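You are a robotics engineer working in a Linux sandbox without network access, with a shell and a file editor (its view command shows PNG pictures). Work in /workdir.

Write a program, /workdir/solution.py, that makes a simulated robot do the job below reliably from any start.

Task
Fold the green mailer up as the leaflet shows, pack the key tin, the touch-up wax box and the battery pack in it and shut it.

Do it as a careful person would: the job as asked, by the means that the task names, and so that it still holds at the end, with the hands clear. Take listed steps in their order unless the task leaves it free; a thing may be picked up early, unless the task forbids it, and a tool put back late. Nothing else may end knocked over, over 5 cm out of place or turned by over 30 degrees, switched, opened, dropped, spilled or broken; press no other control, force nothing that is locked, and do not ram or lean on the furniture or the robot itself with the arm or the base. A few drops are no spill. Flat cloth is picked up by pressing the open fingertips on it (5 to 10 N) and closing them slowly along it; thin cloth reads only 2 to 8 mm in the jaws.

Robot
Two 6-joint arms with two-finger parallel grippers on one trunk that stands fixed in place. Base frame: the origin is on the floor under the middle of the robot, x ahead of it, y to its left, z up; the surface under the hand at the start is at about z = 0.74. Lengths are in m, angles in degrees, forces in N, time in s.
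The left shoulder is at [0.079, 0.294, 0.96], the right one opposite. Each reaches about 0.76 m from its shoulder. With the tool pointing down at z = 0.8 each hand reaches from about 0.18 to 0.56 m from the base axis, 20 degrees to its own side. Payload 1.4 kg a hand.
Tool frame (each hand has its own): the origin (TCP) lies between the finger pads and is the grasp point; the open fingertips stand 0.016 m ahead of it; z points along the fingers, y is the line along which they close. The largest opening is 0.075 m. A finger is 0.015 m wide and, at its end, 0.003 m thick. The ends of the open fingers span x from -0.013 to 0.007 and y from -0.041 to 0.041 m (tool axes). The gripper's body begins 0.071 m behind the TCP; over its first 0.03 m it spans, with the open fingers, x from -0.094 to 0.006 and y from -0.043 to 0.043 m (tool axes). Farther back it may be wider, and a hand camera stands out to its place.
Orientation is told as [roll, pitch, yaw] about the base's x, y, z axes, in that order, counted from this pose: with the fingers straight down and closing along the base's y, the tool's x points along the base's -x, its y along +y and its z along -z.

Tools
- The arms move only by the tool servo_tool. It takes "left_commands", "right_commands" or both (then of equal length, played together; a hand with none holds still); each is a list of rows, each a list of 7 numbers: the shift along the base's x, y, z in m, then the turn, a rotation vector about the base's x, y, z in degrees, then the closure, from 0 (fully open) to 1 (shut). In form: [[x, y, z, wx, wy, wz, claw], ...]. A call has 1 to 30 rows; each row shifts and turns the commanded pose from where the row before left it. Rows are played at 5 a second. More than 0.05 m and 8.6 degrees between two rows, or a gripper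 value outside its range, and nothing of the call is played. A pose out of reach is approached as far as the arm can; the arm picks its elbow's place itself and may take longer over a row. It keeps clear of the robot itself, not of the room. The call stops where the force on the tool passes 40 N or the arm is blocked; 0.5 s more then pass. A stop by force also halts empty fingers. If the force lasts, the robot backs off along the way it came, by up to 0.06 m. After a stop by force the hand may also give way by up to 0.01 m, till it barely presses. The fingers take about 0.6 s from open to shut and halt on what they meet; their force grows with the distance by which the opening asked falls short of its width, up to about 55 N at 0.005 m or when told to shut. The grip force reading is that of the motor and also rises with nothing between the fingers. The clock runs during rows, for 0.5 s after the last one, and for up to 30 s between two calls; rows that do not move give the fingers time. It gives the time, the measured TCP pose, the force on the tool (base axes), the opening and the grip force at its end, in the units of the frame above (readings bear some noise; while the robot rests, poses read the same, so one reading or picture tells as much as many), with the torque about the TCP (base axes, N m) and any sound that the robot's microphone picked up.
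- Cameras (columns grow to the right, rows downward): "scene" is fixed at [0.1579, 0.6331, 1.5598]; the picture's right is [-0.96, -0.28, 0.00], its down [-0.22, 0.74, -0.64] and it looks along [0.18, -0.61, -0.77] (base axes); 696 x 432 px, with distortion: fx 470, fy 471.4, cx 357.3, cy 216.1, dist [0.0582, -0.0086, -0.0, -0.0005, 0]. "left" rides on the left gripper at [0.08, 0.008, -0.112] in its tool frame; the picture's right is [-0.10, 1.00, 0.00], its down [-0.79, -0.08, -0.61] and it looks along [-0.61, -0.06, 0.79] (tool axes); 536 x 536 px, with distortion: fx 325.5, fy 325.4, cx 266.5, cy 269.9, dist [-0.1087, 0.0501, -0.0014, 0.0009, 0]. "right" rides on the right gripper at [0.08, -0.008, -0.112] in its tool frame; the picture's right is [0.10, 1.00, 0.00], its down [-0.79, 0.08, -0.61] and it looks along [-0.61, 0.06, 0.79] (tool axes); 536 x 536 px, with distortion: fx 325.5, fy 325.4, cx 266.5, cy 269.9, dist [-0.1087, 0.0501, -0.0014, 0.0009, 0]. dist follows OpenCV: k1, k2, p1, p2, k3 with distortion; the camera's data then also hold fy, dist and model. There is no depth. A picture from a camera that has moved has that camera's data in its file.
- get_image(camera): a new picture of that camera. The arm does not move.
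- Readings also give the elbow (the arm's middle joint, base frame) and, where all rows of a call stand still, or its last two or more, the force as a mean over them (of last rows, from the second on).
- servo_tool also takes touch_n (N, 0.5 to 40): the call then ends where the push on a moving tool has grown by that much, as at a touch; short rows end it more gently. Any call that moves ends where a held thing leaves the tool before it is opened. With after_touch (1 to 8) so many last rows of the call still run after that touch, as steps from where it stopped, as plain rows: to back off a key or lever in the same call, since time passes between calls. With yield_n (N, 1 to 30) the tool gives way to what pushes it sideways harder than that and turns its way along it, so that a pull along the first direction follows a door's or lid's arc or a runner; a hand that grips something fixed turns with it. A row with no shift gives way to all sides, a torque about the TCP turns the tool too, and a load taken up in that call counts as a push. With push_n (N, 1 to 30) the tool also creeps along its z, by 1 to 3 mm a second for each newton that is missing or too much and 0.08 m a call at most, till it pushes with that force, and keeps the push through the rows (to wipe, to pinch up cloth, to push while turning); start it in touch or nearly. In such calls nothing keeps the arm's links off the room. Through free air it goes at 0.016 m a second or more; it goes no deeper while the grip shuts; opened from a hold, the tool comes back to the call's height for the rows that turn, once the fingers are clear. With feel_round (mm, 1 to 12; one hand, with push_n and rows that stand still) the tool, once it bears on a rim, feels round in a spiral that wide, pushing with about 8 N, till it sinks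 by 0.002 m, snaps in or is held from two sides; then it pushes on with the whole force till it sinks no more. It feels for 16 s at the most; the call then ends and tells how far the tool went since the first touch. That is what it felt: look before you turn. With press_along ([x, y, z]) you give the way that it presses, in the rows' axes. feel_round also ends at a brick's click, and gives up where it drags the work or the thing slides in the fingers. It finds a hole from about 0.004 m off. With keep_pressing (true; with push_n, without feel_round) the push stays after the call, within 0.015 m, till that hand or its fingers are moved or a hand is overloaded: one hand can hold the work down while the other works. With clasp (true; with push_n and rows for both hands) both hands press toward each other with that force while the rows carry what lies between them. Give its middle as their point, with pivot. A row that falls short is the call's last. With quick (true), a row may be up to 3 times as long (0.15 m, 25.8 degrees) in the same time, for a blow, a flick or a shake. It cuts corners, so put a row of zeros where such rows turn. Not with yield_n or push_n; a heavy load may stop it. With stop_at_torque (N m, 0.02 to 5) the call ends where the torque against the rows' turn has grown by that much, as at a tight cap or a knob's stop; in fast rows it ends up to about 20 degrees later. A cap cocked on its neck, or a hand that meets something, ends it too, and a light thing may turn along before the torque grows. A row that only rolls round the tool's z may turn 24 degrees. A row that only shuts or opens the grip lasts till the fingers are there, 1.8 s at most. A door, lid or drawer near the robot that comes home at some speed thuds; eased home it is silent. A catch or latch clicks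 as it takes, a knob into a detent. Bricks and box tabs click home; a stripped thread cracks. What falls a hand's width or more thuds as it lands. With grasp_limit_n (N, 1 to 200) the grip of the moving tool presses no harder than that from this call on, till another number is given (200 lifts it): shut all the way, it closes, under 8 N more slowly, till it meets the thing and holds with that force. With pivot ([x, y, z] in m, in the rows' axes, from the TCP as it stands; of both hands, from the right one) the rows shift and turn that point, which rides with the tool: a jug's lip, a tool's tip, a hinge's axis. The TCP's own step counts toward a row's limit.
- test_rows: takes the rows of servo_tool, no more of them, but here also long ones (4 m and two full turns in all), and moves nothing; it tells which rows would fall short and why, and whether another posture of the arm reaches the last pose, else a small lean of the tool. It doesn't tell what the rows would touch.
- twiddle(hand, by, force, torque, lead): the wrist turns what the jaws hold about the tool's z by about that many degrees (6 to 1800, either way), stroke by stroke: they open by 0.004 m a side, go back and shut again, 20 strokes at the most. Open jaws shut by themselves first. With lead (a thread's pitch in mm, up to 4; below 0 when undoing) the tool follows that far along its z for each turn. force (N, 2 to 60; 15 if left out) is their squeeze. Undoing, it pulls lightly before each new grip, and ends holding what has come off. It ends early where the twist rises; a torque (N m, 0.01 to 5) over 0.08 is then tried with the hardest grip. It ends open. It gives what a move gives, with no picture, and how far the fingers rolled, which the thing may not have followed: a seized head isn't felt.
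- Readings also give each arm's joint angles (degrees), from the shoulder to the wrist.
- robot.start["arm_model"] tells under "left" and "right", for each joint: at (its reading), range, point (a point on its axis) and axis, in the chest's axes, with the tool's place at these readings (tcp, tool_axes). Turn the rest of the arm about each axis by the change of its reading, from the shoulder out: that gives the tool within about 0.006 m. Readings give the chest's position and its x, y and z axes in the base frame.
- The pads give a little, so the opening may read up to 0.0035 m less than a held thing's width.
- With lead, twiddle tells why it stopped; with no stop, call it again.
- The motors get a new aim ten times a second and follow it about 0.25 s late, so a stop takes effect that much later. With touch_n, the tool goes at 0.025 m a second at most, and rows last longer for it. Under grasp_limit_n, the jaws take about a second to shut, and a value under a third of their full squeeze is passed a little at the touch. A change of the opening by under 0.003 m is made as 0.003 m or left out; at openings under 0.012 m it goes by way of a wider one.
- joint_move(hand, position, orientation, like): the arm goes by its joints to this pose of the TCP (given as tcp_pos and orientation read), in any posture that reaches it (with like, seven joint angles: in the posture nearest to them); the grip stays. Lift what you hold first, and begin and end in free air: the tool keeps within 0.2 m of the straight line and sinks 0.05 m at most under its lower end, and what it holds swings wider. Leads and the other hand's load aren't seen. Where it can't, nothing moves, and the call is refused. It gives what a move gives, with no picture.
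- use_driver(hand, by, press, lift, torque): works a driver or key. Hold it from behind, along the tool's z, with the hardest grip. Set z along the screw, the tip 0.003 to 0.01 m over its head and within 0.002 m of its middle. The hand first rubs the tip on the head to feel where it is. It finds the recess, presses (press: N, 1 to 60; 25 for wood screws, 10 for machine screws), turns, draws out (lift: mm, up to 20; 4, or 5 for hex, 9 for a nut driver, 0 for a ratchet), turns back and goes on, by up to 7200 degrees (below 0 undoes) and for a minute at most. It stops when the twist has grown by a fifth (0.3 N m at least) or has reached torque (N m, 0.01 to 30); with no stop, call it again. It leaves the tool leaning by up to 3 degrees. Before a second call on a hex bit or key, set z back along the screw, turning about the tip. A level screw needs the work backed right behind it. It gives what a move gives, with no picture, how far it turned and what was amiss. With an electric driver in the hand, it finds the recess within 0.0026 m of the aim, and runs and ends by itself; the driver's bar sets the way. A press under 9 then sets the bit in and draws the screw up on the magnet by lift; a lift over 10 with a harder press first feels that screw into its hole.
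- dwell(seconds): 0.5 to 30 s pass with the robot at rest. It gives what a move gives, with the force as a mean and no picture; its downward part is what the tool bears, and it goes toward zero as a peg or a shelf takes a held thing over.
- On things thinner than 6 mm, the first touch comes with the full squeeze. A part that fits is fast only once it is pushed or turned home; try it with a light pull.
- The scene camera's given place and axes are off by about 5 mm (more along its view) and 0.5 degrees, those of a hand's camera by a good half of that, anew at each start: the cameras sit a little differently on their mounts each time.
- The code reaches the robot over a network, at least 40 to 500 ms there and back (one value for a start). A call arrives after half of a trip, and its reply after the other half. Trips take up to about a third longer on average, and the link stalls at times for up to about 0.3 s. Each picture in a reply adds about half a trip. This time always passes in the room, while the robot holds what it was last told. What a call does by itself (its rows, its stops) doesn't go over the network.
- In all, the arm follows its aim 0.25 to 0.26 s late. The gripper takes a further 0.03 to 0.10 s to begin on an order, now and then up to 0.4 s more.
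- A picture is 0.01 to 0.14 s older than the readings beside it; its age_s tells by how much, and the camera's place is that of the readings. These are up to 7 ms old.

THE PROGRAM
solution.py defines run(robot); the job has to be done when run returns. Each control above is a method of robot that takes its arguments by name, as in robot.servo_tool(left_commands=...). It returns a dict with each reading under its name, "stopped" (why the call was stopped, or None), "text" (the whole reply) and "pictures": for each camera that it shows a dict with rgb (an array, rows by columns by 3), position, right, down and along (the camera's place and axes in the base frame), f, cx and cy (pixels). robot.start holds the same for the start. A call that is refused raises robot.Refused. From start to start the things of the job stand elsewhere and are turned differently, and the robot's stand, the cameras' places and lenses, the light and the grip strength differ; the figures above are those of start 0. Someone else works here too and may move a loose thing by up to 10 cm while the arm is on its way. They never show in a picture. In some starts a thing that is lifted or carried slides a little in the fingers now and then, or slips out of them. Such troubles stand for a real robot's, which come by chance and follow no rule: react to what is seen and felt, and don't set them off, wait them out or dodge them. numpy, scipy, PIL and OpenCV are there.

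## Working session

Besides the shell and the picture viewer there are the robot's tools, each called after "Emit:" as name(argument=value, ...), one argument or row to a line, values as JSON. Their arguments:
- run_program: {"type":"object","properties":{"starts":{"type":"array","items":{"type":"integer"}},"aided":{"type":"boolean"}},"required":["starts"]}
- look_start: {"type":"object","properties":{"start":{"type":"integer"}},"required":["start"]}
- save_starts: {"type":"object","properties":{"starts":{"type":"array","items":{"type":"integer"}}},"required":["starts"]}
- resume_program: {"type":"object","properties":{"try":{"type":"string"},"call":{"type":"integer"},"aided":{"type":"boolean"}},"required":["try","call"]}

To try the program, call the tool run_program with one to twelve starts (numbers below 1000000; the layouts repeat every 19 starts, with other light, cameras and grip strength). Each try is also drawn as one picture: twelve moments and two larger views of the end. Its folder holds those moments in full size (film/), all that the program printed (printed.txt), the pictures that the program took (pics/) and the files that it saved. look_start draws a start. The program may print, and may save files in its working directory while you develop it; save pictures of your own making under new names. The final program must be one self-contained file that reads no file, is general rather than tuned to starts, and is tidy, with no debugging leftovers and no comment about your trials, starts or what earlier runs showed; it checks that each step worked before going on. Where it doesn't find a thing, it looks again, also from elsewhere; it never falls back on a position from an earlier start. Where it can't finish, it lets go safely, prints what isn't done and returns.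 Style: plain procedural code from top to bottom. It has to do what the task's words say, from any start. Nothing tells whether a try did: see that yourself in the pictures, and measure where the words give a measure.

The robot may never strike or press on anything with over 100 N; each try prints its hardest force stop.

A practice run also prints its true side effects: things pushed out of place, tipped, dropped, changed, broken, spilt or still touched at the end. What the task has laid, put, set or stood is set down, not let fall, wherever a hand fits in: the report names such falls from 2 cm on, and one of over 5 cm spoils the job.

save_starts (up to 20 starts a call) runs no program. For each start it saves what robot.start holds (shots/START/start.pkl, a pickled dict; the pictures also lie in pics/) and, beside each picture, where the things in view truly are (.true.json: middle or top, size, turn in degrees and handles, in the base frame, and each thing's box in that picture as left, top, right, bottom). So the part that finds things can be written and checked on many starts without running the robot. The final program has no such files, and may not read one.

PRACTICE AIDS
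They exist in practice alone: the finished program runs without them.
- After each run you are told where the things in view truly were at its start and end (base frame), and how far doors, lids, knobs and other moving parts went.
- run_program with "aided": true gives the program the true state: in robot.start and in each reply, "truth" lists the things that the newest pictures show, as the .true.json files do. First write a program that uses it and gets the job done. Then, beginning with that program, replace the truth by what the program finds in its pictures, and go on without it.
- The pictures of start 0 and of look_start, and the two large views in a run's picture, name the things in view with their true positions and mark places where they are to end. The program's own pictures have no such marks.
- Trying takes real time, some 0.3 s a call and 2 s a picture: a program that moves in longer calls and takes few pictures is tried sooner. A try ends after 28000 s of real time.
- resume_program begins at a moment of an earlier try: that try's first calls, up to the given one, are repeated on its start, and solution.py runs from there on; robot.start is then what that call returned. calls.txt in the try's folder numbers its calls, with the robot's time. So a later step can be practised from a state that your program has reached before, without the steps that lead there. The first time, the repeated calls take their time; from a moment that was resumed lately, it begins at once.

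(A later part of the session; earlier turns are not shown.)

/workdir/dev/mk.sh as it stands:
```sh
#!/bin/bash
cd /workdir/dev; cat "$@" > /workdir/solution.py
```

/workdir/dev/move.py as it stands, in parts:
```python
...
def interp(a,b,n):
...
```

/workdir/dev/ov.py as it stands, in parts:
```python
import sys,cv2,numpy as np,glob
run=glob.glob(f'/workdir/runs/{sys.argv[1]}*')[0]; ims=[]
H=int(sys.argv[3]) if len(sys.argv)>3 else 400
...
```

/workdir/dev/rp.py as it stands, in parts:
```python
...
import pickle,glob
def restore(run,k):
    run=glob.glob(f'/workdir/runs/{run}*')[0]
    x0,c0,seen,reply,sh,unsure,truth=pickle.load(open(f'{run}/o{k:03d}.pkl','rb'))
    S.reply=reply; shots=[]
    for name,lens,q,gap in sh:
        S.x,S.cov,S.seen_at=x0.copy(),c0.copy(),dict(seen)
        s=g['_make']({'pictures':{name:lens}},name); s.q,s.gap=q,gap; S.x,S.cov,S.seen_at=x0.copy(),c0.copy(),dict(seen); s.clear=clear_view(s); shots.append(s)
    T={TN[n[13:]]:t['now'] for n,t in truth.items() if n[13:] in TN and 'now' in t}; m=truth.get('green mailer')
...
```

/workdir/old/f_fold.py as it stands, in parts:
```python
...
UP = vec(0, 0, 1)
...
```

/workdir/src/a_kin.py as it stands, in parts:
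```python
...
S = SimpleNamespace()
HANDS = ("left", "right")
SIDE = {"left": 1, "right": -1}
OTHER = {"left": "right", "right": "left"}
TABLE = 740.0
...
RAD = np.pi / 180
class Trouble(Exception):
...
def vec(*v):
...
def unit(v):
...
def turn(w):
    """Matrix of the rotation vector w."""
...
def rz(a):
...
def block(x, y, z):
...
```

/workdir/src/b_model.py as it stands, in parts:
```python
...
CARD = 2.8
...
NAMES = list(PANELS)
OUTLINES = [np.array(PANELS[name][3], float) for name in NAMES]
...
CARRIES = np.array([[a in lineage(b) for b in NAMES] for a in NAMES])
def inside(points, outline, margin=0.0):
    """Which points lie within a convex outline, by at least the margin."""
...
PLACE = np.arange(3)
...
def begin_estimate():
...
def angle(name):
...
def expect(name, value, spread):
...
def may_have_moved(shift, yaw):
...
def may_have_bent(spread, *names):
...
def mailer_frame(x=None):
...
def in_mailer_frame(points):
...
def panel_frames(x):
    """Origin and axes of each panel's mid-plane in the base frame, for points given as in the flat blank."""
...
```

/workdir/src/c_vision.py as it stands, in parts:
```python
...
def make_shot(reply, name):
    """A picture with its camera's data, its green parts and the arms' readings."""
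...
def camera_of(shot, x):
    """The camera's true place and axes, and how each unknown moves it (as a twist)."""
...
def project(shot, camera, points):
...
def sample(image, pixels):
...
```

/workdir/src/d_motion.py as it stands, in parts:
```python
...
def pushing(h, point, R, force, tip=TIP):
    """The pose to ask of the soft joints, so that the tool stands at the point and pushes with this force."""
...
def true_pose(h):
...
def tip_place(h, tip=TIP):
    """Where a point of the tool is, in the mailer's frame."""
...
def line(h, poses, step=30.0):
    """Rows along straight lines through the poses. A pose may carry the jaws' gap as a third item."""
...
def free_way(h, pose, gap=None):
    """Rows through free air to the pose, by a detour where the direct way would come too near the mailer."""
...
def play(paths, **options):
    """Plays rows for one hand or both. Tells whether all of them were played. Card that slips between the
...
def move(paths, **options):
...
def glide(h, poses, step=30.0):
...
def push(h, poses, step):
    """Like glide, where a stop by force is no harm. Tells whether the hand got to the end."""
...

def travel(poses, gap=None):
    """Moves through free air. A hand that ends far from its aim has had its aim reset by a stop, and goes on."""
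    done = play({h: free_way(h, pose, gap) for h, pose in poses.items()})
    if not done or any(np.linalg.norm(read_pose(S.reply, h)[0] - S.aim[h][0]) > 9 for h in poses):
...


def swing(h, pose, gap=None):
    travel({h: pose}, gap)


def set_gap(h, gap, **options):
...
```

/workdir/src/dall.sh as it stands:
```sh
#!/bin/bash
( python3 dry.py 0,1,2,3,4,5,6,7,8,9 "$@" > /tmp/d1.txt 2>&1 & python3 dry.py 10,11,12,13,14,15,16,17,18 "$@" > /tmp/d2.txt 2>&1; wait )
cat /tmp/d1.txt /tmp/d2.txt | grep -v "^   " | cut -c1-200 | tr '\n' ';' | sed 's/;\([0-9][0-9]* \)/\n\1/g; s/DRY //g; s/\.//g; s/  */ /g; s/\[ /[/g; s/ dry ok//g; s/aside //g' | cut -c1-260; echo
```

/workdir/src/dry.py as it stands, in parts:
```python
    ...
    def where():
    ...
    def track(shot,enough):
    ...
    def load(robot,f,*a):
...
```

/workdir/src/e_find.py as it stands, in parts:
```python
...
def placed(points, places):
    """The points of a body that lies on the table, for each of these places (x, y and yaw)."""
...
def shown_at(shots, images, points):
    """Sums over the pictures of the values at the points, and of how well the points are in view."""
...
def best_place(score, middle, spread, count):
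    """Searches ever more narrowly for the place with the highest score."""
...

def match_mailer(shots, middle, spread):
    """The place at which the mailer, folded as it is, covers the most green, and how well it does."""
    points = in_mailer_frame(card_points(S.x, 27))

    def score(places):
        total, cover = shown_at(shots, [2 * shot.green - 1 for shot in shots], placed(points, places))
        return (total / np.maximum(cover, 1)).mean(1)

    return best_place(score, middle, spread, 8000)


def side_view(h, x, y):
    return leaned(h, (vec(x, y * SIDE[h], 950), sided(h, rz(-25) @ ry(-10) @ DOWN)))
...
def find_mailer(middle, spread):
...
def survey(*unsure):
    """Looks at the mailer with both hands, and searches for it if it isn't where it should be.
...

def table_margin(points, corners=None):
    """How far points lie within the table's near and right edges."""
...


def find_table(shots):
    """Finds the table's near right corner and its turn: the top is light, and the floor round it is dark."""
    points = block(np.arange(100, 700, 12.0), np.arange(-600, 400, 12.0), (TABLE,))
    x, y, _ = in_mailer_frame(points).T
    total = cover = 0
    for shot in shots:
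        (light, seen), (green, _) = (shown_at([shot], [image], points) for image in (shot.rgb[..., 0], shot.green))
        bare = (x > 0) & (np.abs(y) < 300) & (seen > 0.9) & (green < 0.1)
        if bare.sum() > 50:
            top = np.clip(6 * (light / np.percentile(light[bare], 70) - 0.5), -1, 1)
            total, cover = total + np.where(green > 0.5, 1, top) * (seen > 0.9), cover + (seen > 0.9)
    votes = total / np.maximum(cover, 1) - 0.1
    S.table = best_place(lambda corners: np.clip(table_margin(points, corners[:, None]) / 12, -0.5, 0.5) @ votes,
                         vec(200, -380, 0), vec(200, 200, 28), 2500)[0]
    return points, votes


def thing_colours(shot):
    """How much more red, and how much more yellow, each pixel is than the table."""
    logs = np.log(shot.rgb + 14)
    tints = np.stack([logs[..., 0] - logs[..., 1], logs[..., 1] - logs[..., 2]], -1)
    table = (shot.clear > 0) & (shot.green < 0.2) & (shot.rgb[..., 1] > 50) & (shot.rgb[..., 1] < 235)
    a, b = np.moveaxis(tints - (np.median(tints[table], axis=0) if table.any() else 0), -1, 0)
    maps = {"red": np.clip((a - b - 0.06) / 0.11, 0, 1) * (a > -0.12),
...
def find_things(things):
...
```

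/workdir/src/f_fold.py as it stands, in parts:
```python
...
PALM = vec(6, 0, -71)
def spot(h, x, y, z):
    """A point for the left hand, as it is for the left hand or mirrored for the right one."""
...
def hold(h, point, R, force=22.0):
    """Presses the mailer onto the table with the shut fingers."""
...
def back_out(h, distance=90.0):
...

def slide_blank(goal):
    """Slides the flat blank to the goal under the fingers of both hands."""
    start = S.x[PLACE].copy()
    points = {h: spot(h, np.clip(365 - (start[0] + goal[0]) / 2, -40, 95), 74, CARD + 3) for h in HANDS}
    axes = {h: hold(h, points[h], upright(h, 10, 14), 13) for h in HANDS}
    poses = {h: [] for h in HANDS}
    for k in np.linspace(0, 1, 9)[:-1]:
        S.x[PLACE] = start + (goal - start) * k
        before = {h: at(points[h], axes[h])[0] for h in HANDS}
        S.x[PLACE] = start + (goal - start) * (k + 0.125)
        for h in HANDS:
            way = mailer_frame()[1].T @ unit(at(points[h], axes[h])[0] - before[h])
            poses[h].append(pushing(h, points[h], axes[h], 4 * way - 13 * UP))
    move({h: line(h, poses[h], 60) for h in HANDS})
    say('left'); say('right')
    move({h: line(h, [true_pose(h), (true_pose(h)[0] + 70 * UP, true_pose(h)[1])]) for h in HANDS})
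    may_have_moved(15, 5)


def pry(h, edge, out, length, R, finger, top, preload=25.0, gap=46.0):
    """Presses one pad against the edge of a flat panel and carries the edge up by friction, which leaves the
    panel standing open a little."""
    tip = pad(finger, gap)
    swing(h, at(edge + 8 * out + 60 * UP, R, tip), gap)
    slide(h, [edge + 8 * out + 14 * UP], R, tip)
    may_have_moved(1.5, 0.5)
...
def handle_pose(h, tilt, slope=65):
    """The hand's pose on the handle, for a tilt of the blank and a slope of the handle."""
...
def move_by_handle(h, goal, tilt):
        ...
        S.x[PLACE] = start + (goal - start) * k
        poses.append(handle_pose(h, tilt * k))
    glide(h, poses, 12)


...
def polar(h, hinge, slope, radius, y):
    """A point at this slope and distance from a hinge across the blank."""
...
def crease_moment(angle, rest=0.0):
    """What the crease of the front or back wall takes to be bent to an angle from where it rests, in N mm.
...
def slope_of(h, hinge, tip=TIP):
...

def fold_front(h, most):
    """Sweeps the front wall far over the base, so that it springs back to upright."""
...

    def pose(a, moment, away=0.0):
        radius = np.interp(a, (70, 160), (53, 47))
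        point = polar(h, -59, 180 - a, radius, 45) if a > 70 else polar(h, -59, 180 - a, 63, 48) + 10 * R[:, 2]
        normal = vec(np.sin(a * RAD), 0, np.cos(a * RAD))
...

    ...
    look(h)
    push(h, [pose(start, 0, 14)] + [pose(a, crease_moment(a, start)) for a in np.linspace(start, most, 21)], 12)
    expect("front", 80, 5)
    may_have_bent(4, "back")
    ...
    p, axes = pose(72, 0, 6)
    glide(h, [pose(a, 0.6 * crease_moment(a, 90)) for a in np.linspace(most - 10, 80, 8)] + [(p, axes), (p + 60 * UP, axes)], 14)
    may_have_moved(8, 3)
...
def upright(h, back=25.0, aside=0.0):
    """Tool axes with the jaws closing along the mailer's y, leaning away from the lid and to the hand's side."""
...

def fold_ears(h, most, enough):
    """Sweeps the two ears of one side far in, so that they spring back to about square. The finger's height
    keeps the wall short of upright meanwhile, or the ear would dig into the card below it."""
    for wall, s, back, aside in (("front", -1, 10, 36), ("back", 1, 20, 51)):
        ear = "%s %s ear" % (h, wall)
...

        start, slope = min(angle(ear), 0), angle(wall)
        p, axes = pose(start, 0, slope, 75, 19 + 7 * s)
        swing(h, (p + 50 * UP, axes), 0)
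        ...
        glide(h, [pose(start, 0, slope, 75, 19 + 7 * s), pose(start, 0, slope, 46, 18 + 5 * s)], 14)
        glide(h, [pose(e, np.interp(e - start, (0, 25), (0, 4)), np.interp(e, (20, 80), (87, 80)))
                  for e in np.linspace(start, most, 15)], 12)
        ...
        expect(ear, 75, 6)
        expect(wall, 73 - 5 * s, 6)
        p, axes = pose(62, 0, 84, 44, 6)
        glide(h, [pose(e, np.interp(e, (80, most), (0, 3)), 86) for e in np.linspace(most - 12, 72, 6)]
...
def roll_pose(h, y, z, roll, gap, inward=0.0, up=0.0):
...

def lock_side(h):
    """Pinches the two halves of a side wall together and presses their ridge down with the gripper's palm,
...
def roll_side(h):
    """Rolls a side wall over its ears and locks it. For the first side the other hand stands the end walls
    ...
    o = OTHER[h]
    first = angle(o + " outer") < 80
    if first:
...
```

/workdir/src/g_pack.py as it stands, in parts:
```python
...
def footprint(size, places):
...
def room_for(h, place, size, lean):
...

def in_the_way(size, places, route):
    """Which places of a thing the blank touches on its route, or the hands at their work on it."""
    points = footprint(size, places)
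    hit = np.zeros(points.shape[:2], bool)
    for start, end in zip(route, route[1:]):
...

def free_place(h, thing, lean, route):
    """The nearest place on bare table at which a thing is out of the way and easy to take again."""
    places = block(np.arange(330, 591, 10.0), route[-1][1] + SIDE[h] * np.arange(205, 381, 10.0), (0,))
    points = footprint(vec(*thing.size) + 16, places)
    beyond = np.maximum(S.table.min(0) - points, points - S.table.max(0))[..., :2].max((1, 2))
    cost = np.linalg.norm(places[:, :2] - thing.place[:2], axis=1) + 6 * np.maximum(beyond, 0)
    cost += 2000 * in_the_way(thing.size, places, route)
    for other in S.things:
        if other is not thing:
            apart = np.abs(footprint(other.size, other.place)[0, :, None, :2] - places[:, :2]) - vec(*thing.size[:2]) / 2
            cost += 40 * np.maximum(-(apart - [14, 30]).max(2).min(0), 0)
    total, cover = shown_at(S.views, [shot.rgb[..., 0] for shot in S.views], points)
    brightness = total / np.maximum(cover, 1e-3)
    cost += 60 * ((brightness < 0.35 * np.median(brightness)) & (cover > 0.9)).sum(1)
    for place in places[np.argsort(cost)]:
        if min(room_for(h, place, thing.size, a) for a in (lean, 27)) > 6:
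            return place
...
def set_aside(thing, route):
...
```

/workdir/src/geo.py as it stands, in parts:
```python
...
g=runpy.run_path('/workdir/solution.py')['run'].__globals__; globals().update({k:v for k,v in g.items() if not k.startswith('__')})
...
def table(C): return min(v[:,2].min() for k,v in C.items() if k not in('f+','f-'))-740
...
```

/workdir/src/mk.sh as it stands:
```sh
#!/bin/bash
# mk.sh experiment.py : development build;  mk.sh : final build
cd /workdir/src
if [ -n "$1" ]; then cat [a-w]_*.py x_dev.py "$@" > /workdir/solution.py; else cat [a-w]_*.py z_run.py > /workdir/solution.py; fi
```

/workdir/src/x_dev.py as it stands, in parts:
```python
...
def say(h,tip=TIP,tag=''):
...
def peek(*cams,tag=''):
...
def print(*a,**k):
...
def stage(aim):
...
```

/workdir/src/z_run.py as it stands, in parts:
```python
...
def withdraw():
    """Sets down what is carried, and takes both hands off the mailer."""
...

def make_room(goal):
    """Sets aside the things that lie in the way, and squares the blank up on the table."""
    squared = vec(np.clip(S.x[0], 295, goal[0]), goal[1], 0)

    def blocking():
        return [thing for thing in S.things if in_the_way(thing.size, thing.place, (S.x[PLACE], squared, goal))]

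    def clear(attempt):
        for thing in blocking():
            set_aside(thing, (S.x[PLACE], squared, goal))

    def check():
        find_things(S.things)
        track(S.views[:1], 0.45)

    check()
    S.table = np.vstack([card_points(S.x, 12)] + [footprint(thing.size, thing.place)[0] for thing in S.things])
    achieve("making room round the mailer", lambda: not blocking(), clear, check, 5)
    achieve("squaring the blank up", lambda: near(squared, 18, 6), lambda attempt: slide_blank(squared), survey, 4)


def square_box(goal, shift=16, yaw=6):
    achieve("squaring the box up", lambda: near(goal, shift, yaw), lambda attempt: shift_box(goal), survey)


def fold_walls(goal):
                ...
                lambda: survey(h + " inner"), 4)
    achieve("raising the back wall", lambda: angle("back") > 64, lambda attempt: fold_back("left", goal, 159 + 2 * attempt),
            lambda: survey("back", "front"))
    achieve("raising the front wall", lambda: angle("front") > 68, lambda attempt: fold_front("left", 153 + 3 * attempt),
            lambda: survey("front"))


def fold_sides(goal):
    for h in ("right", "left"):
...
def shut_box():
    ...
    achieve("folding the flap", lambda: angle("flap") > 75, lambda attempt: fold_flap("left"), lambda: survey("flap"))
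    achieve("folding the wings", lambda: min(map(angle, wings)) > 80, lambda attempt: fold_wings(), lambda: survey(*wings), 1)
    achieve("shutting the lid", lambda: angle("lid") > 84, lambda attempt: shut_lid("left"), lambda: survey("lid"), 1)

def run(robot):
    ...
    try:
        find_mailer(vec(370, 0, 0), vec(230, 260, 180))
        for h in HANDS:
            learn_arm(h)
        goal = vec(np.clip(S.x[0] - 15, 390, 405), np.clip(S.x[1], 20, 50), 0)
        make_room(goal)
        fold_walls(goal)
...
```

View /workdir/v/a.png

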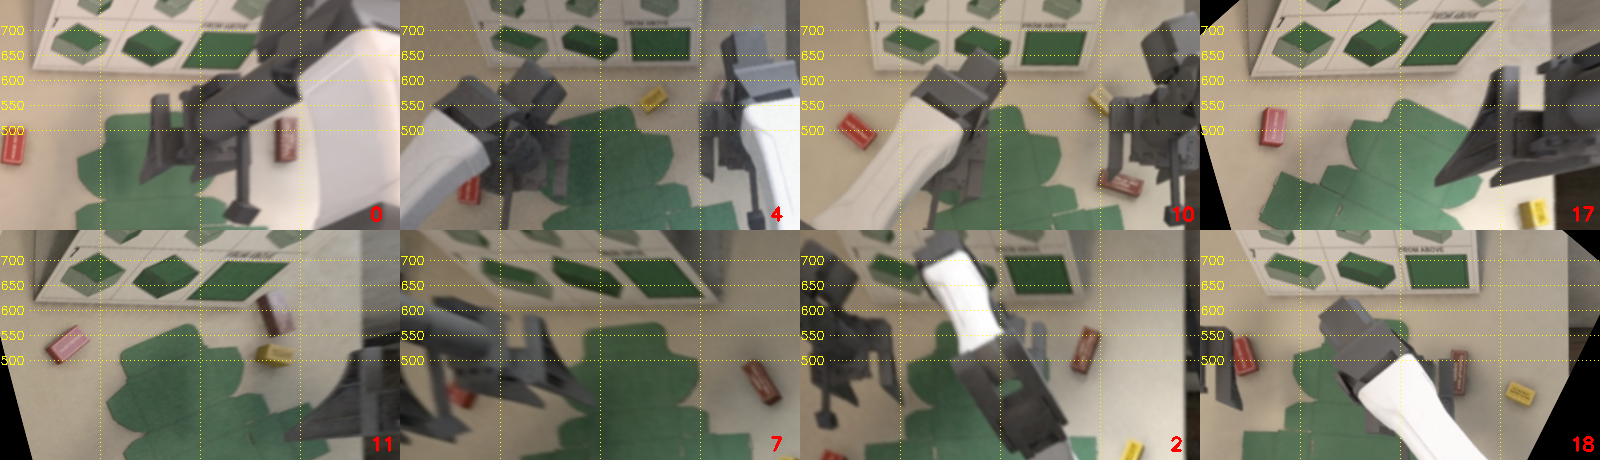

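```bash
cd /workdir/src; mkdir -p ../old/src_060; cp *.py ../old/src_060/; python3 - <<'E'
import re
def sub(f,a,b,n=1):
    s=open(f).read(); assert s.count(a)>=1,(f,a[:60]); assert n==0 or s.count(a)==n,(f,a[:60],s.count(a)); open(f,'w').write(s.replace(a,b))
def func(f,name,new):
    s=open(f).read(); m=re.search(r'^def %s\(.*?(?=^\n\n|\Z)'%name,s,re.S|re.M); assert m,name
    open(f,'w').write(s[:m.start()]+(new.strip('\n')+'\n' if new else '')+s[m.end()+(0 if new else 2):])
open('/workdir/dev/ed.py','w').write('''import re,os
os.chdir('/workdir/src')
def sub(f,a,b,n=1):
    s=open(f).read(); assert s.count(a)>=1,(f,a[:60]); assert n==0 or s.count(a)==n,(f,a[:60],s.count(a)); open(f,'w').write(s.replace(a,b))
def func(f,name,new):
    s=open(f).read(); m=re.search(r'^def %s\\(.*?(?=^\\n\\n|\\Z)'%name,s,re.S|re.M); assert m,name
    open(f,'w').write(s[:m.start()]+(new.strip('\\n')+'\\n' if new else '')+s[m.end()+(0 if new else 2):])
''')
func('e_find.py','table_margin','')
func('e_find.py','find_table','''
def find_table(shots):
    """Finds the table's near, right and left edges: its top is light, and the floor round it is dark."""
    xs, ys = np.arange(100, 620, 8.0), np.arange(-520, 520, 8.0)
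    points = block(xs, ys, (TABLE,))
    x, y, _ = in_mailer_frame(points).T
    total = cover = 0
    for shot in shots:
        (light, seen), (green, _) = (shown_at([shot], [image], points) for image in (shot.rgb[..., 0], shot.green))
        bare = (x > 0) & (np.abs(y) < 300) & (seen > 0.9) & (green < 0.1)
        if bare.sum() > 100:
            top = np.clip(6 * (light / np.percentile(light[bare], 70) - 0.5), -1, 1)
            total, cover = total + np.where(green > 0.5, 1, top) * (seen > 0.9), cover + (seen > 0.9)
    votes = (total / np.maximum(cover, 1) - 0.3).reshape(len(xs), len(ys))
    sums = votes[::-1].cumsum(0)[::-1].cumsum(1)
    near, right, left = np.unravel_index((sums[:, None] - sums[..., None]).argmax(), (len(xs), len(ys), len(ys)))
    S.table = SimpleNamespace(near=xs[near] - 4, right=ys[right] + 4, left=ys[left] + 4)


def table_margin(points):
    x, y = points[..., 0], points[..., 1]
    return np.minimum(x - S.table.near, np.minimum(y - S.table.right, S.table.left - y))
''')
func('e_find.py','match_mailer','''
def match_mailer(shots, middle, spread):
    """The place at which the panels whose angles are known cover the most green, and how well they do."""
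    unsure = [i for i in range(1, len(NAMES)) if S.cov[2 + i, 2 + i] > 20 ** 2]
    points = in_mailer_frame(card_points(S.x, 27, ~CARRIES[unsure].any(0)))

    def score(places):
        total, cover = shown_at(shots, [2 * shot.green - 1 for shot in shots], placed(points, places))
        return (total / np.maximum(cover, 1)).mean(1)

    return best_place(score, middle, spread, 8000)
''')
func('b_model.py','card_points','''
def card_points(x, spacing, panels=CARRIES[0]):
    """Points spread evenly over these panels, in the base frame."""
    grid = block(np.arange(-118, 293, spacing), np.arange(-226 // spacing + 1, 226 // spacing + 1) * spacing, (0,))
    return np.vstack([t + grid[inside(grid[:, :2], outline)] @ R.T
                      for (t, R), outline, use in zip(panel_frames(x).values(), OUTLINES, panels) if use])
''')
func('g_pack.py','free_place','''
def free_place(h, thing, lean, route):
    """The nearest place on the table at which a thing is out of the way and easy to take again."""
    places = block(np.arange(260, 591 - thing.size[0] / 2, 8.0), route[-1][1] + SIDE[h] * np.arange(180, 400, 8.0), (0,))
    margin = table_margin(footprint(thing.size, places)).min(1)
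    cost = np.linalg.norm(places[:, :2] - thing.place[:2], axis=1) + 6 * np.maximum(35 - margin, 0)
    cost += 2000 * in_the_way(thing.size, places, route, 6)
    for other in S.things:
        if other is not thing:
            apart = np.abs(footprint(other.size, other.place)[0, :, None, :2] - places[:, :2]) - vec(*thing.size[:2]) / 2
            cost += 40 * np.maximum(-(apart - [14, 30]).max(2).min(0), 0)
    for i in np.argsort(cost):
        if margin[i] > 8 and min(room_for(h, places[i], thing.size, a) for a in (lean, 27)) > 6:
            return places[i]
    raise Trouble("there is no room for the %s" % thing.name)
''')
sub('g_pack.py','def in_the_way(size, places, route):','def in_the_way(size, places, route, margin=0):')
sub('g_pack.py','points = footprint(size, places)\n    hit','points = footprint(vec(*size) + 2 * margin, places)\n    hit')
func('f_fold.py','slide_blank','''
def slide_blank(goal):
    """Slides the flat blank to the goal under the fingers of both hands, which lean the way that they go."""
    start, force = S.x[PLACE].copy(), 10
    points = {h: spot(h, np.clip(365 - (start[0] + goal[0]) / 2, -40, 95), 80, CARD + 3) for h in HANDS}
    ways = {h: unit(np.diff(placed(points[h][None], np.array([start, goal])), axis=0)[0, 0]) for h in HANDS}
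    axes = {h: hold(h, points[h], turn(9 * np.cross(UP, ways[h] @ rz(start[2]))) @ upright(h, 0, 4), force) for h in HANDS}

    def pose(h, ahead=0):
        return pushing(h, points[h] + ahead, axes[h], force * (0.55 * ways[h] @ mailer_frame()[1] - UP))

    poses = {h: [] for h in HANDS}
    for k in np.linspace(0, 1, 9)[1:]:
        S.x[PLACE] = start + (goal - start) * k
        for h in HANDS:
            poses[h].append(pose(h))
    if play({h: line(h, poses[h], 60) for h in HANDS}):
        say('left'); say('right')
        play({h: line(h, [pose(h, np.clip(points[h] - tip_place(h), -20, 20) * [1, 1, 0])], 5) for h in HANDS})
    say('left'); say('right')
    left, right = (tip_place(h) - points[h] for h in HANDS)
    S.x[PLACE] += *(mailer_frame()[1] @ (left + right) / 2)[:2], (right - left)[0] / 160 / RAD
    move({h: line(h, [true_pose(h), (true_pose(h)[0] + 70 * UP, true_pose(h)[1])]) for h in HANDS})
    may_have_moved(15, 5)
''')
sub('f_fold.py','poses.append(handle_pose(h, tilt * k))','poses.append(handle_pose(h, tilt * k ** 0.6))')
sub('f_fold.py','''        radius = np.interp(a, (70, 160), (53, 47))
        point = polar(h, -59, 180 - a, radius, 45) if a > 70 else polar(h, -59, 180 - a, 63, 48) + 10 * R[:, 2]''',
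'''        radius = 44
        point = polar(h, -59, 180 - a, radius, 42) if a > 70 else polar(h, -59, 180 - a, 63, 52) + 19 * R[:, 2]''')
sub('f_fold.py','''    push(h, [pose(start, 0, 14)] + [pose(a, crease_moment(a, start)) for a in np.linspace(start, most, 21)], 12)
''','''    if push(h, [pose(start, 0, 14)] + [pose(a, crease_moment(a, start)) for a in np.linspace(start, 153, 21)], 12):
        say(h, tip, f'{180 - slope_of(h, -59, tip):.0f}'); peek(h)
        push(h, [pose(158, force * 44)], 4)
''')
sub('f_fold.py','def fold_front(h, most):','def fold_front(h, force):')
sub('f_fold.py','for a in np.linspace(most - 10, 80, 8)]','for a in np.linspace(145, 80, 8)]')
sub('f_fold.py','''    keeps the wall short of upright meanwhile, or the ear would dig into the card below it."""
''','''    keeps a loose wall short of upright meanwhile, or the ear would dig into the card below it."""
    loose = not is_locked(OTHER[h])
''')
sub('f_fold.py','np.interp(e, (20, 80), (87, 80)))','np.interp(e, (20, 80), (87, 80)) if loose else slope)')
sub('f_fold.py','''        expect(wall, 73 - 5 * s, 6)
''','''        if loose:
            expect(wall, 73 - 5 * s, 6)
''')
sub('f_fold.py','''        start, slope = min(angle(ear), 0), angle(wall)
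''','''        start, slope = min(angle(ear), 25), angle(wall)
''')
sub('f_fold.py','''def fold_ears(h, most, enough):''','''def is_locked(h):
    return angle(h + " outer") > 80


def fold_ears(h, most, enough):''')
func('f_fold.py','lock_side','''
def squeeze(h, force):
    """Changes the force of a grip. The gripper leaves small changes out, so it may have to open a little first."""
    set_gap(h, 0, grasp_limit_n=force)
    if (S.reply[h + "_grasp_force"] > 22) != (force > 22):
        set_gap(h, S.reply[h + "_finger_gap"] * 1000 + 4)
        set_gap(h, 0, grasp_limit_n=force)


def lock_side(h):
    """Pinches the two halves of a side wall together and presses their ridge down with the gripper's palm,
    till the tabs click into their slots."""
    def palm(force):
        return push(h, [pushing(h, spot(h, -39, 95.5, 66), upright(h, 46), -UP * force, PALM)], 6)

    S.clicks = 0
    glide(h, [roll_pose(h, *row) for row in ((55, 48, 0, 46), (62, 38, 0, 39), (74, 31, 0, 28), (82, 28, 0, 22))], 5)
    say(h); peek(h)
    for forces in ((0, 14, 24, 31, 37), (31, 37, 43), (31, 37, 43), (37, 43, 49)):
        squeeze(h, 200)
        say(h, tag='pinch'); peek(h)
        if S.reply[h + "_finger_gap"] < 0.0065:
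            raise Trouble("the side wall has not come round its ears")
        squeeze(h, 7)
        for force in forces:
            if (S.clicks and force > 24) or not palm(force):
                break
            say(h, PALM); peek(h)
        if S.clicks:
            break
        palm(24)
    for name in ("outer", "top", "inner", "front ear", "back ear"):
        expect(h + " " + name, 90, 0.5)
    for wall in ("front", "back"):
        expect(wall, 87.5, 1)
    may_have_moved(4, 2)
''')
sub('f_fold.py','first = angle(o + " outer") < 80','first = not is_locked(o)')
sub('d_motion.py','''def travel(poses, gap=None):''','''def travel(poses, gap=None, **options):''')
sub('d_motion.py','done = play({h: free_way(h, pose, gap) for h, pose in poses.items()})','done = play({h: free_way(h, pose, gap) for h, pose in poses.items()}, **options)')
sub('d_motion.py','travel({h: pose}, gap)','travel({h: pose}, gap, grasp_limit_n=200)')
func('z_run.py','make_room','''
def make_room(goal):
    """Sets aside the things that lie in the way, and squares the blank up on the table."""
    squared = vec(np.clip(S.x[0], 310, goal[0]), goal[1], 0)

    def route():
        return S.x[PLACE], S.x[PLACE] if near(squared, 26, 10) else squared, goal

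    def blocking():
        return [thing for thing in S.things if in_the_way(thing.size, thing.place, route())]

    def step(attempt):
        if not blocking():
            slide_blank(squared)
            survey()
        for thing in blocking():
            set_aside(thing, route())

    def check():
        find_things(S.things)
        track(S.views[:1], 0.45)

    achieve("making room for the blank", lambda: near(squared, 26, 10) and not blocking(), step, check, 9)
''')
sub('z_run.py','''    achieve("raising the front wall", lambda: angle("front") > 68, lambda attempt: fold_front("left", 153 + 3 * attempt),
            lambda: survey("front"))''','''    for force in (29, 34, 38):
        if angle("front") < 78:
            attempt("raising the front wall", lambda: fold_front("left", force))
            survey("front")
    achieve("raising the front wall", lambda: angle("front") > 68, lambda count: fold_front("left", 34), lambda: survey("front"), 2)''')
func('z_run.py','fold_sides','''
def turn_ears_in(h, goal, most, enough):
    square_box(goal)
    hold(OTHER[h], spot(h, 0, -40, 0), upright(OTHER[h], 27, 10))
    fold_ears(h, most, enough)
    back_out(OTHER[h])


def check_side(h):
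    """Looks at a side wall after a try to lock it. One that has sprung open may have any shape."""
    survey(h + " outer")
    if not is_locked(h):
        for name, value, spread in (("top", 25, 10), ("inner", 65, 15), ("front ear", 72, 10), ("back ear", 72, 10)):
            expect(h + " " + name, value, spread)
        may_have_bent(0 if is_locked(OTHER[h]) else 9, "front", "back")
        survey(h + " outer")


def fold_sides(goal):
    ears = {h: (h + " front ear", h + " back ear") for h in HANDS}
    for h in ("right", "left"):
        achieve("folding the %s ears in" % h, lambda: min(map(angle, ears[h])) >= 60,
                lambda count: turn_ears_in(h, goal, 142 + 4 * count, 60), lambda: survey(*ears[h]))
    for h in ("right", "left"):
        def roll(count):
            """Once the end walls are upright, the side wall jams under an ear that stands out."""
            most, enough = (158, 78) if is_locked(OTHER[h]) else (146, 60)
            if angle(h + " outer") < 25 and min(map(angle, ears[h])) < enough:
                turn_ears_in(h, goal, most, enough)
                survey(*ears[h])
            square_box(goal)
            roll_side(h)

        achieve("locking the %s side" % h, lambda: is_locked(h), roll, lambda: check_side(h))
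''')
func('z_run.py','achieve','''
def attempt(aim, step):
    try:
        step()
    except Trouble as trouble:
        print("%s: %s" % (aim, trouble))
        withdraw()
        may_have_moved(8, 3)


def achieve(aim, is_done, step, check, tries=3):
    """Does a step and checks it, till its aim is reached. The step is told how often it has been tried."""
    for count in range(tries):
        if not is_done():
            attempt(aim, lambda: step(count))
            check()
    if not is_done():
        raise Trouble(aim)
    stage(aim)
''')
s=open('z_run.py').read(); s=s.replace('lambda attempt:','lambda count:').replace('* attempt','* count').replace('def step(attempt)','def step(count)'); open('z_run.py','w').write(s)
sub('z_run.py','''        goal = vec(np.clip(S.x[0] - 15, 390, 405), np.clip(S.x[1], 20, 50), 0)
''','''        find_things(S.things)
        find_table(S.views + first_shots)
        goal = vec(max(np.clip(S.x[0] - 15, 390, 405), S.table.near + 130), np.clip(S.x[1], 20, 50), 0)
''')
sub('z_run.py','''        find_mailer(vec(370''','''        first_shots = [make_shot(robot.start, name) for name in robot.start["pictures"]]
        find_mailer(vec(370''')
sub('z_run.py','lambda: survey(*wings), 1)','lambda: survey(*wings), 2)')
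sub('z_run.py','lambda: survey("lid"), 1)','lambda: survey("lid"), 2)')
E
./mk.sh z_run.py; cd ..; cat > dev/table_test.py <<'E'
import sys; sys.path.insert(0,'/workdir/dev')
from rp import *
import json
for n in range(19):
    st=pickle.load(open(f'/workdir/shots/{n}/start.pkl','rb')); T={}
    for c in ['scene','left','right']:
        for t in json.load(open(f'/workdir/shots/{n}/pics/000_{c}.true.json'))['things']: T[t['name']]=t
    m=T['green mailer']; begin_estimate(); S.reply=st; S.x[:3]=m['centre'][0]*1000,m['centre'][1]*1000,m['yaw']+90
    shots=[g['_make'](st,c) for c in ('scene','left','right')]; find_table(shots); out=[n,*vars(S.table).values()]
    if glob.glob(f'/workdir/runs/060_start{n}'):
        x=S.x.copy(); more=restore(f'060_start{n}',1)[0]; S.x=x; find_table(more+shots); out+=['|',*vars(S.table).values()]
    print(*out)
E
sed -i 's/def restore(run,k):/def restore(run,k):/; s#run=glob.glob(f./workdir/runs/{run}\*.)\[0\]#run=sorted(glob.glob(f"/workdir/runs/{run}*"))[0]#' dev/rp.py; sed -i "s#run=glob.glob(f'/workdir/runs/{sys.argv\[1\]}\*')\[0\]#run=sorted(glob.glob(f'/workdir/runs/{sys.argv[1]}*'))[0]#" dev/ov.py; python3 dev/table_test.py | tr '\n' ';'
```

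```text
0 168.0 -260.0 500.0 | 176.0 -276.0 516.0;1 288.0 -420.0 420.0 | 288.0 -420.0 420.0;2 208.0 -372.0 476.0 | 200.0 -372.0 508.0;3 192.0 -348.0 476.0 | 192.0 -324.0 476.0;4 160.0 -380.0 380.0;5 192.0 -364.0 412.0 | 192.0 -372.0 412.0;6 232.0 -332.0 428.0;7 184.0 -444.0 364.0;8 192.0 -356.0 516.0;9 192.0 -428.0 428.0 | 192.0 -412.0 428.0;10 168.0 -356.0 516.0;11 152.0 -324.0 396.0;12 240.0 -308.0 500.0;13 288.0 -388.0 436.0 | 288.0 -356.0 436.0;14 232.0 -252.0 476.0;15 288.0 -372.0 420.0;16 192.0 -428.0 324.0 | 192.0 -428.0 468.0;17 160.0 -308.0 460.0;18 160.0 -332.0 516.0;
```

```bash
cd /workdir; cat > /tmp/t.py <<'E'
import sys; sys.path.insert(0,'/workdir/dev')
from rp import *
ims=[]
for n in (0,3,13):
    st=pickle.load(open(f'/workdir/shots/{n}/start.pkl','rb')); begin_estimate(); S.reply=st
    shots=[g['_make'](st,c) for c in ('scene','right')]+restore(f'060_start{n}',1)[0]
    row=[]
    for s in shots:
        xs,ys=np.meshgrid(np.arange(640,140,-2.),np.arange(0,-500,-2.),indexing='ij'); P=np.stack([xs,ys,TABLE+0*xs],-1)
        px=project(s,camera_of(s,S.x),P); im=sample(s.rgb,px)*(.4+.6*sample(s.clear,px))[...,None]; im=(255*(im/255)**.7).astype(np.uint8)
        for y in(250,300,350,400): im[::5,y//2]=(255,255,0)
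        row.append(im)
    ims.append(np.hstack(row))
cv2.imwrite('/workdir/v/a.png',np.vstack([np.hstack(ims[:2]),np.hstack([ims[2],ims[2]*0])])[...,::-1])
E
python3 /tmp/t.py
```

```text
Traceback (most recent call last):
  File "/tmp/t.py", line 14, in <module>
    cv2.imwrite('/workdir/v/a.png',np.vstack([np.hstack(ims[:2]),np.hstack([ims[2],ims[2]*0])])[...,::-1])
                                   ~~~~~~~~~^^^^^^^^^^^^^^^^^^^^^^^^^^^^^^^^^^^^^^^^^^^^^^^^^^^
ValueError: all the input array dimensions except for the concatenation axis must match exactly, but along dimension 1, the array at index 0 has size 2500 and the array at index 1 has size 1500
```

View /workdir/v/a.png

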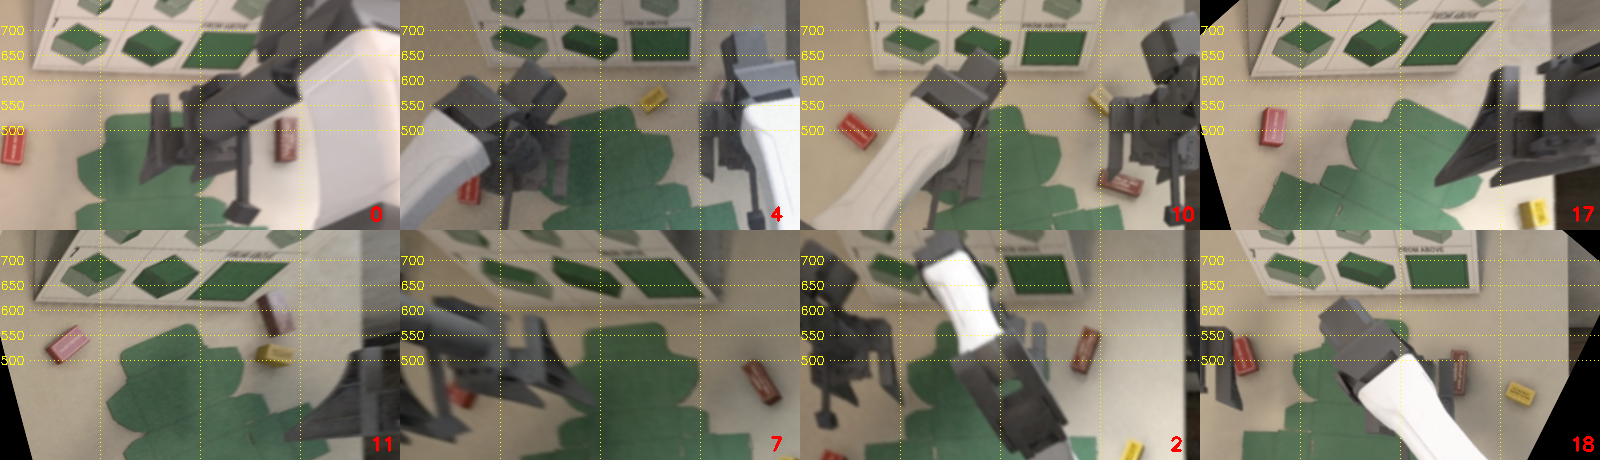

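```bash
cd /workdir; sed -i 's/^cv2.imwrite.*/W=max(i.shape[1] for i in ims); cv2.imwrite("\/workdir\/v\/a.png",np.vstack([np.pad(i,((0,0),(0,W-i.shape[1]),(0,0))) for i in ims])[...,::-1])/' /tmp/t.py; python3 /tmp/t.py; head -3 runs/060_start0/log.txt | cut -c1-150
```

```text
 #1 slr t12 420/474 d[-14   1  -1] box[235  95   3] T[240 96 3] 
 #2 l t15 122/140 d[0 0 0] box[235  95   3] T[240 96 3] 
 #3 l t17 144/202 d[ 1  2 -1] box[234  94   3] T[240 96 3] 
```

View /workdir/v/a.png

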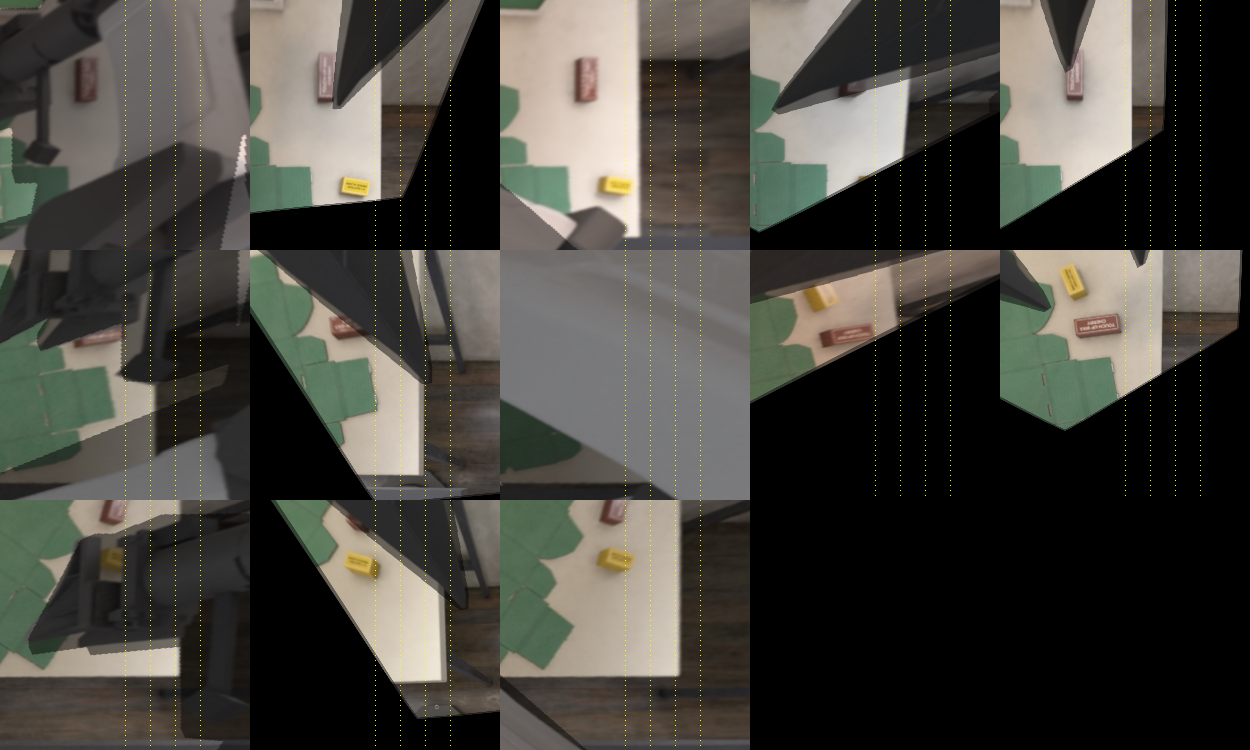

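```bash
cd /workdir/src; sed -i 's/if margin\[i\] > 8 and/if margin[i] > 12 and/' g_pack.py; cat >> dry_hooks.py <<'E'
_ft=find_table
def find_table(shots): _ft(shots[-3:])
_say=say
def squeeze(h,force): set_gap(h,0); S.reply[h+'_finger_gap']=.009; S.clicks=2*(force<20 and 0)
_push=push
def push(h,poses,step):
    r=_push(h,poses,step)
    if _sys._getframe(1).f_code.co_name=='palm' and _sys._getframe(1).f_locals['force']>30: S.clicks=2
    return r
E
./mk.sh z_run.py; ./dall.sh
```

```text
0 591 278;tou [475 -162 -1] [516 -162 0];bat [265 -217 80] [484 -226 0]
1 616 286;bat [559 -300 115] [556 -328 0];pull tou [633 -272 -86] [584 -256 -86];pull tou [584 -256 -86] [534 -239 -86];tou [633 -272 -86] [532 -240 0]
2 567 269;key [283 321 159] [356 358 0];bat [311 -276 158] [356 -306 0]
3 597 278;tou [478 -200 99] [516 -224 0];key [537 262 -125] [540 264 0]
4 595 278;key [389 256 -6] [492 296 0];bat [558 -108 126] [500 -288 0]
5 598 278;key [561 175 -81] [548 216 0];tou [254 -253 150] [484 -312 0]
6 562 260;key [649 240 -57] [548 238 0]
7 591 278;key [444 263 -27] [492 296 0];bat [281 -386 176] [356 -376 0]
8 594 278;key [437 300 98] [492 326 0];tou [473 -161 15] [524 -162 0]
9 570 261
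10 595 278;key [493 276 50] [508 280 0];tou [393 -243 -107] [396 -312 0]
11 595 278;tou [592 -139 19] [548 -216 0];bat [508 -135 75] [508 -280 0]
12 595 278;key [425 297 59] [428 352 0];bat [340 -290 -138] [540 -272 0]
13 615 282;pull key [701 202 -72] [666 241 -72];pull key [666 241 -72] [631 279 -72];pull key [631 279 -72] [596 318 -72];key [701 202 -72] [548 334 0]
14 596 278;bat [332 -146 -42] [516 -202 0];tou [583 -169 126] [420 -178 0]
15 546 252
16 609 282;key [462 174 67] [508 216 0];pull tou [586 -296 82] [544 -265 82];tou [586 -296 82] [548 -264 0]
17 580 270;bat [334 -269 -168] [484 -228 0]
18 591 278;tou [470 -107 175] [516 -138 0];bat [427 -229 -115] [428 -282 0];
```

```bash
cd /workdir/src; (python3 dry.py 0,9 -c > /tmp/d1.txt & python3 dry.py 13,16 -c > /tmp/d2.txt; wait); cat /tmp/d1.txt /tmp/d2.txt | grep -E "^[0-9]|slide_blank|fold_front|fold_ears|turn_ears|range|plate" | cut -c1-210
```

```text
0 dry ok 591 278
   <lambda>>turn_ears_in[hold(OTHER[h], spot(h, 0, -40, 0),] r.body/Rfe:8
   turn_ears_in>fold_ears[glide(h, [pose(start, 0, slope, 75] r.body/Rwin:4
   turn_ears_in>fold_ears[glide(h, [pose(e, np.interp(e - st] r.body/Rwin:6 l.body/Lwin:4 l.wrist/flap:1
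   turn_ears_in>back_out[glide(h, [(p + 2 * UP, R), (p + 10] r.body/Rtop:8
   roll>turn_ears_in[hold(OTHER[h], spot(h, 0, -40, 0),] r.body/Rout:7 r.body/Rtop:6
9 dry ok 570 261
   <lambda>>turn_ears_in[hold(OTHER[h], spot(h, 0, -40, 0),] r.body/Rfe:8
   turn_ears_in>fold_ears[glide(h, [pose(start, 0, slope, 75] r.body/Rwin:4
   turn_ears_in>fold_ears[glide(h, [pose(e, np.interp(e - st] r.body/Rwin:6 l.body/Lwin:4 l.wrist/flap:2
   turn_ears_in>back_out[glide(h, [(p + 2 * UP, R), (p + 10] r.body/Rtop:8
   roll>turn_ears_in[hold(OTHER[h], spot(h, 0, -40, 0),] r.body/Rout:7 r.body/Rtop:6
13 dry ok 615 282
   <lambda>>turn_ears_in[hold(OTHER[h], spot(h, 0, -40, 0),] r.body/Rfe:8
   turn_ears_in>fold_ears[glide(h, [pose(start, 0, slope, 75] r.body/Rwin:4
   turn_ears_in>fold_ears[glide(h, [pose(e, np.interp(e - st] r.body/Rwin:6 l.body/Lwin:4 l.wrist/flap:-1
   turn_ears_in>back_out[glide(h, [(p + 2 * UP, R), (p + 10] r.body/Rtop:8
   roll>turn_ears_in[hold(OTHER[h], spot(h, 0, -40, 0),] r.body/Rout:7 r.body/Rtop:6
16 dry ok 609 282
   <lambda>>turn_ears_in[hold(OTHER[h], spot(h, 0, -40, 0),] r.body/Rfe:8
   turn_ears_in>fold_ears[glide(h, [pose(start, 0, slope, 75] r.body/Rwin:4
   turn_ears_in>fold_ears[glide(h, [pose(e, np.interp(e - st] r.body/Rwin:6 l.body/Lwin:4 l.wrist/flap:2
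   turn_ears_in>back_out[glide(h, [(p + 2 * UP, R), (p + 10] r.body/Rtop:8
   roll>turn_ears_in[hold(OTHER[h], spot(h, 0, -40, 0),] r.body/Rout:7 r.body/Rtop:6
```

```bash
cd /workdir/src; python3 - <<'E'
import sys; sys.path.insert(0,'/workdir/dev')
from ed import *
sub('f_fold.py','("back", 1, 20, 51)):','("back", 1, 20 if loose else 26, 51)):')
E
./mk.sh z_run.py; python3 dry.py 13 -c | grep -E "^[0-9]|fold_ears" | cut -c1-200
```

```text
13 dry ok 615 282
   turn_ears_in>fold_ears[glide(h, [pose(start, 0, slope, 75] r.body/Rwin:4
   turn_ears_in>fold_ears[glide(h, [pose(e, np.interp(e - st] r.body/Rwin:6 l.body/Lwin:5
```

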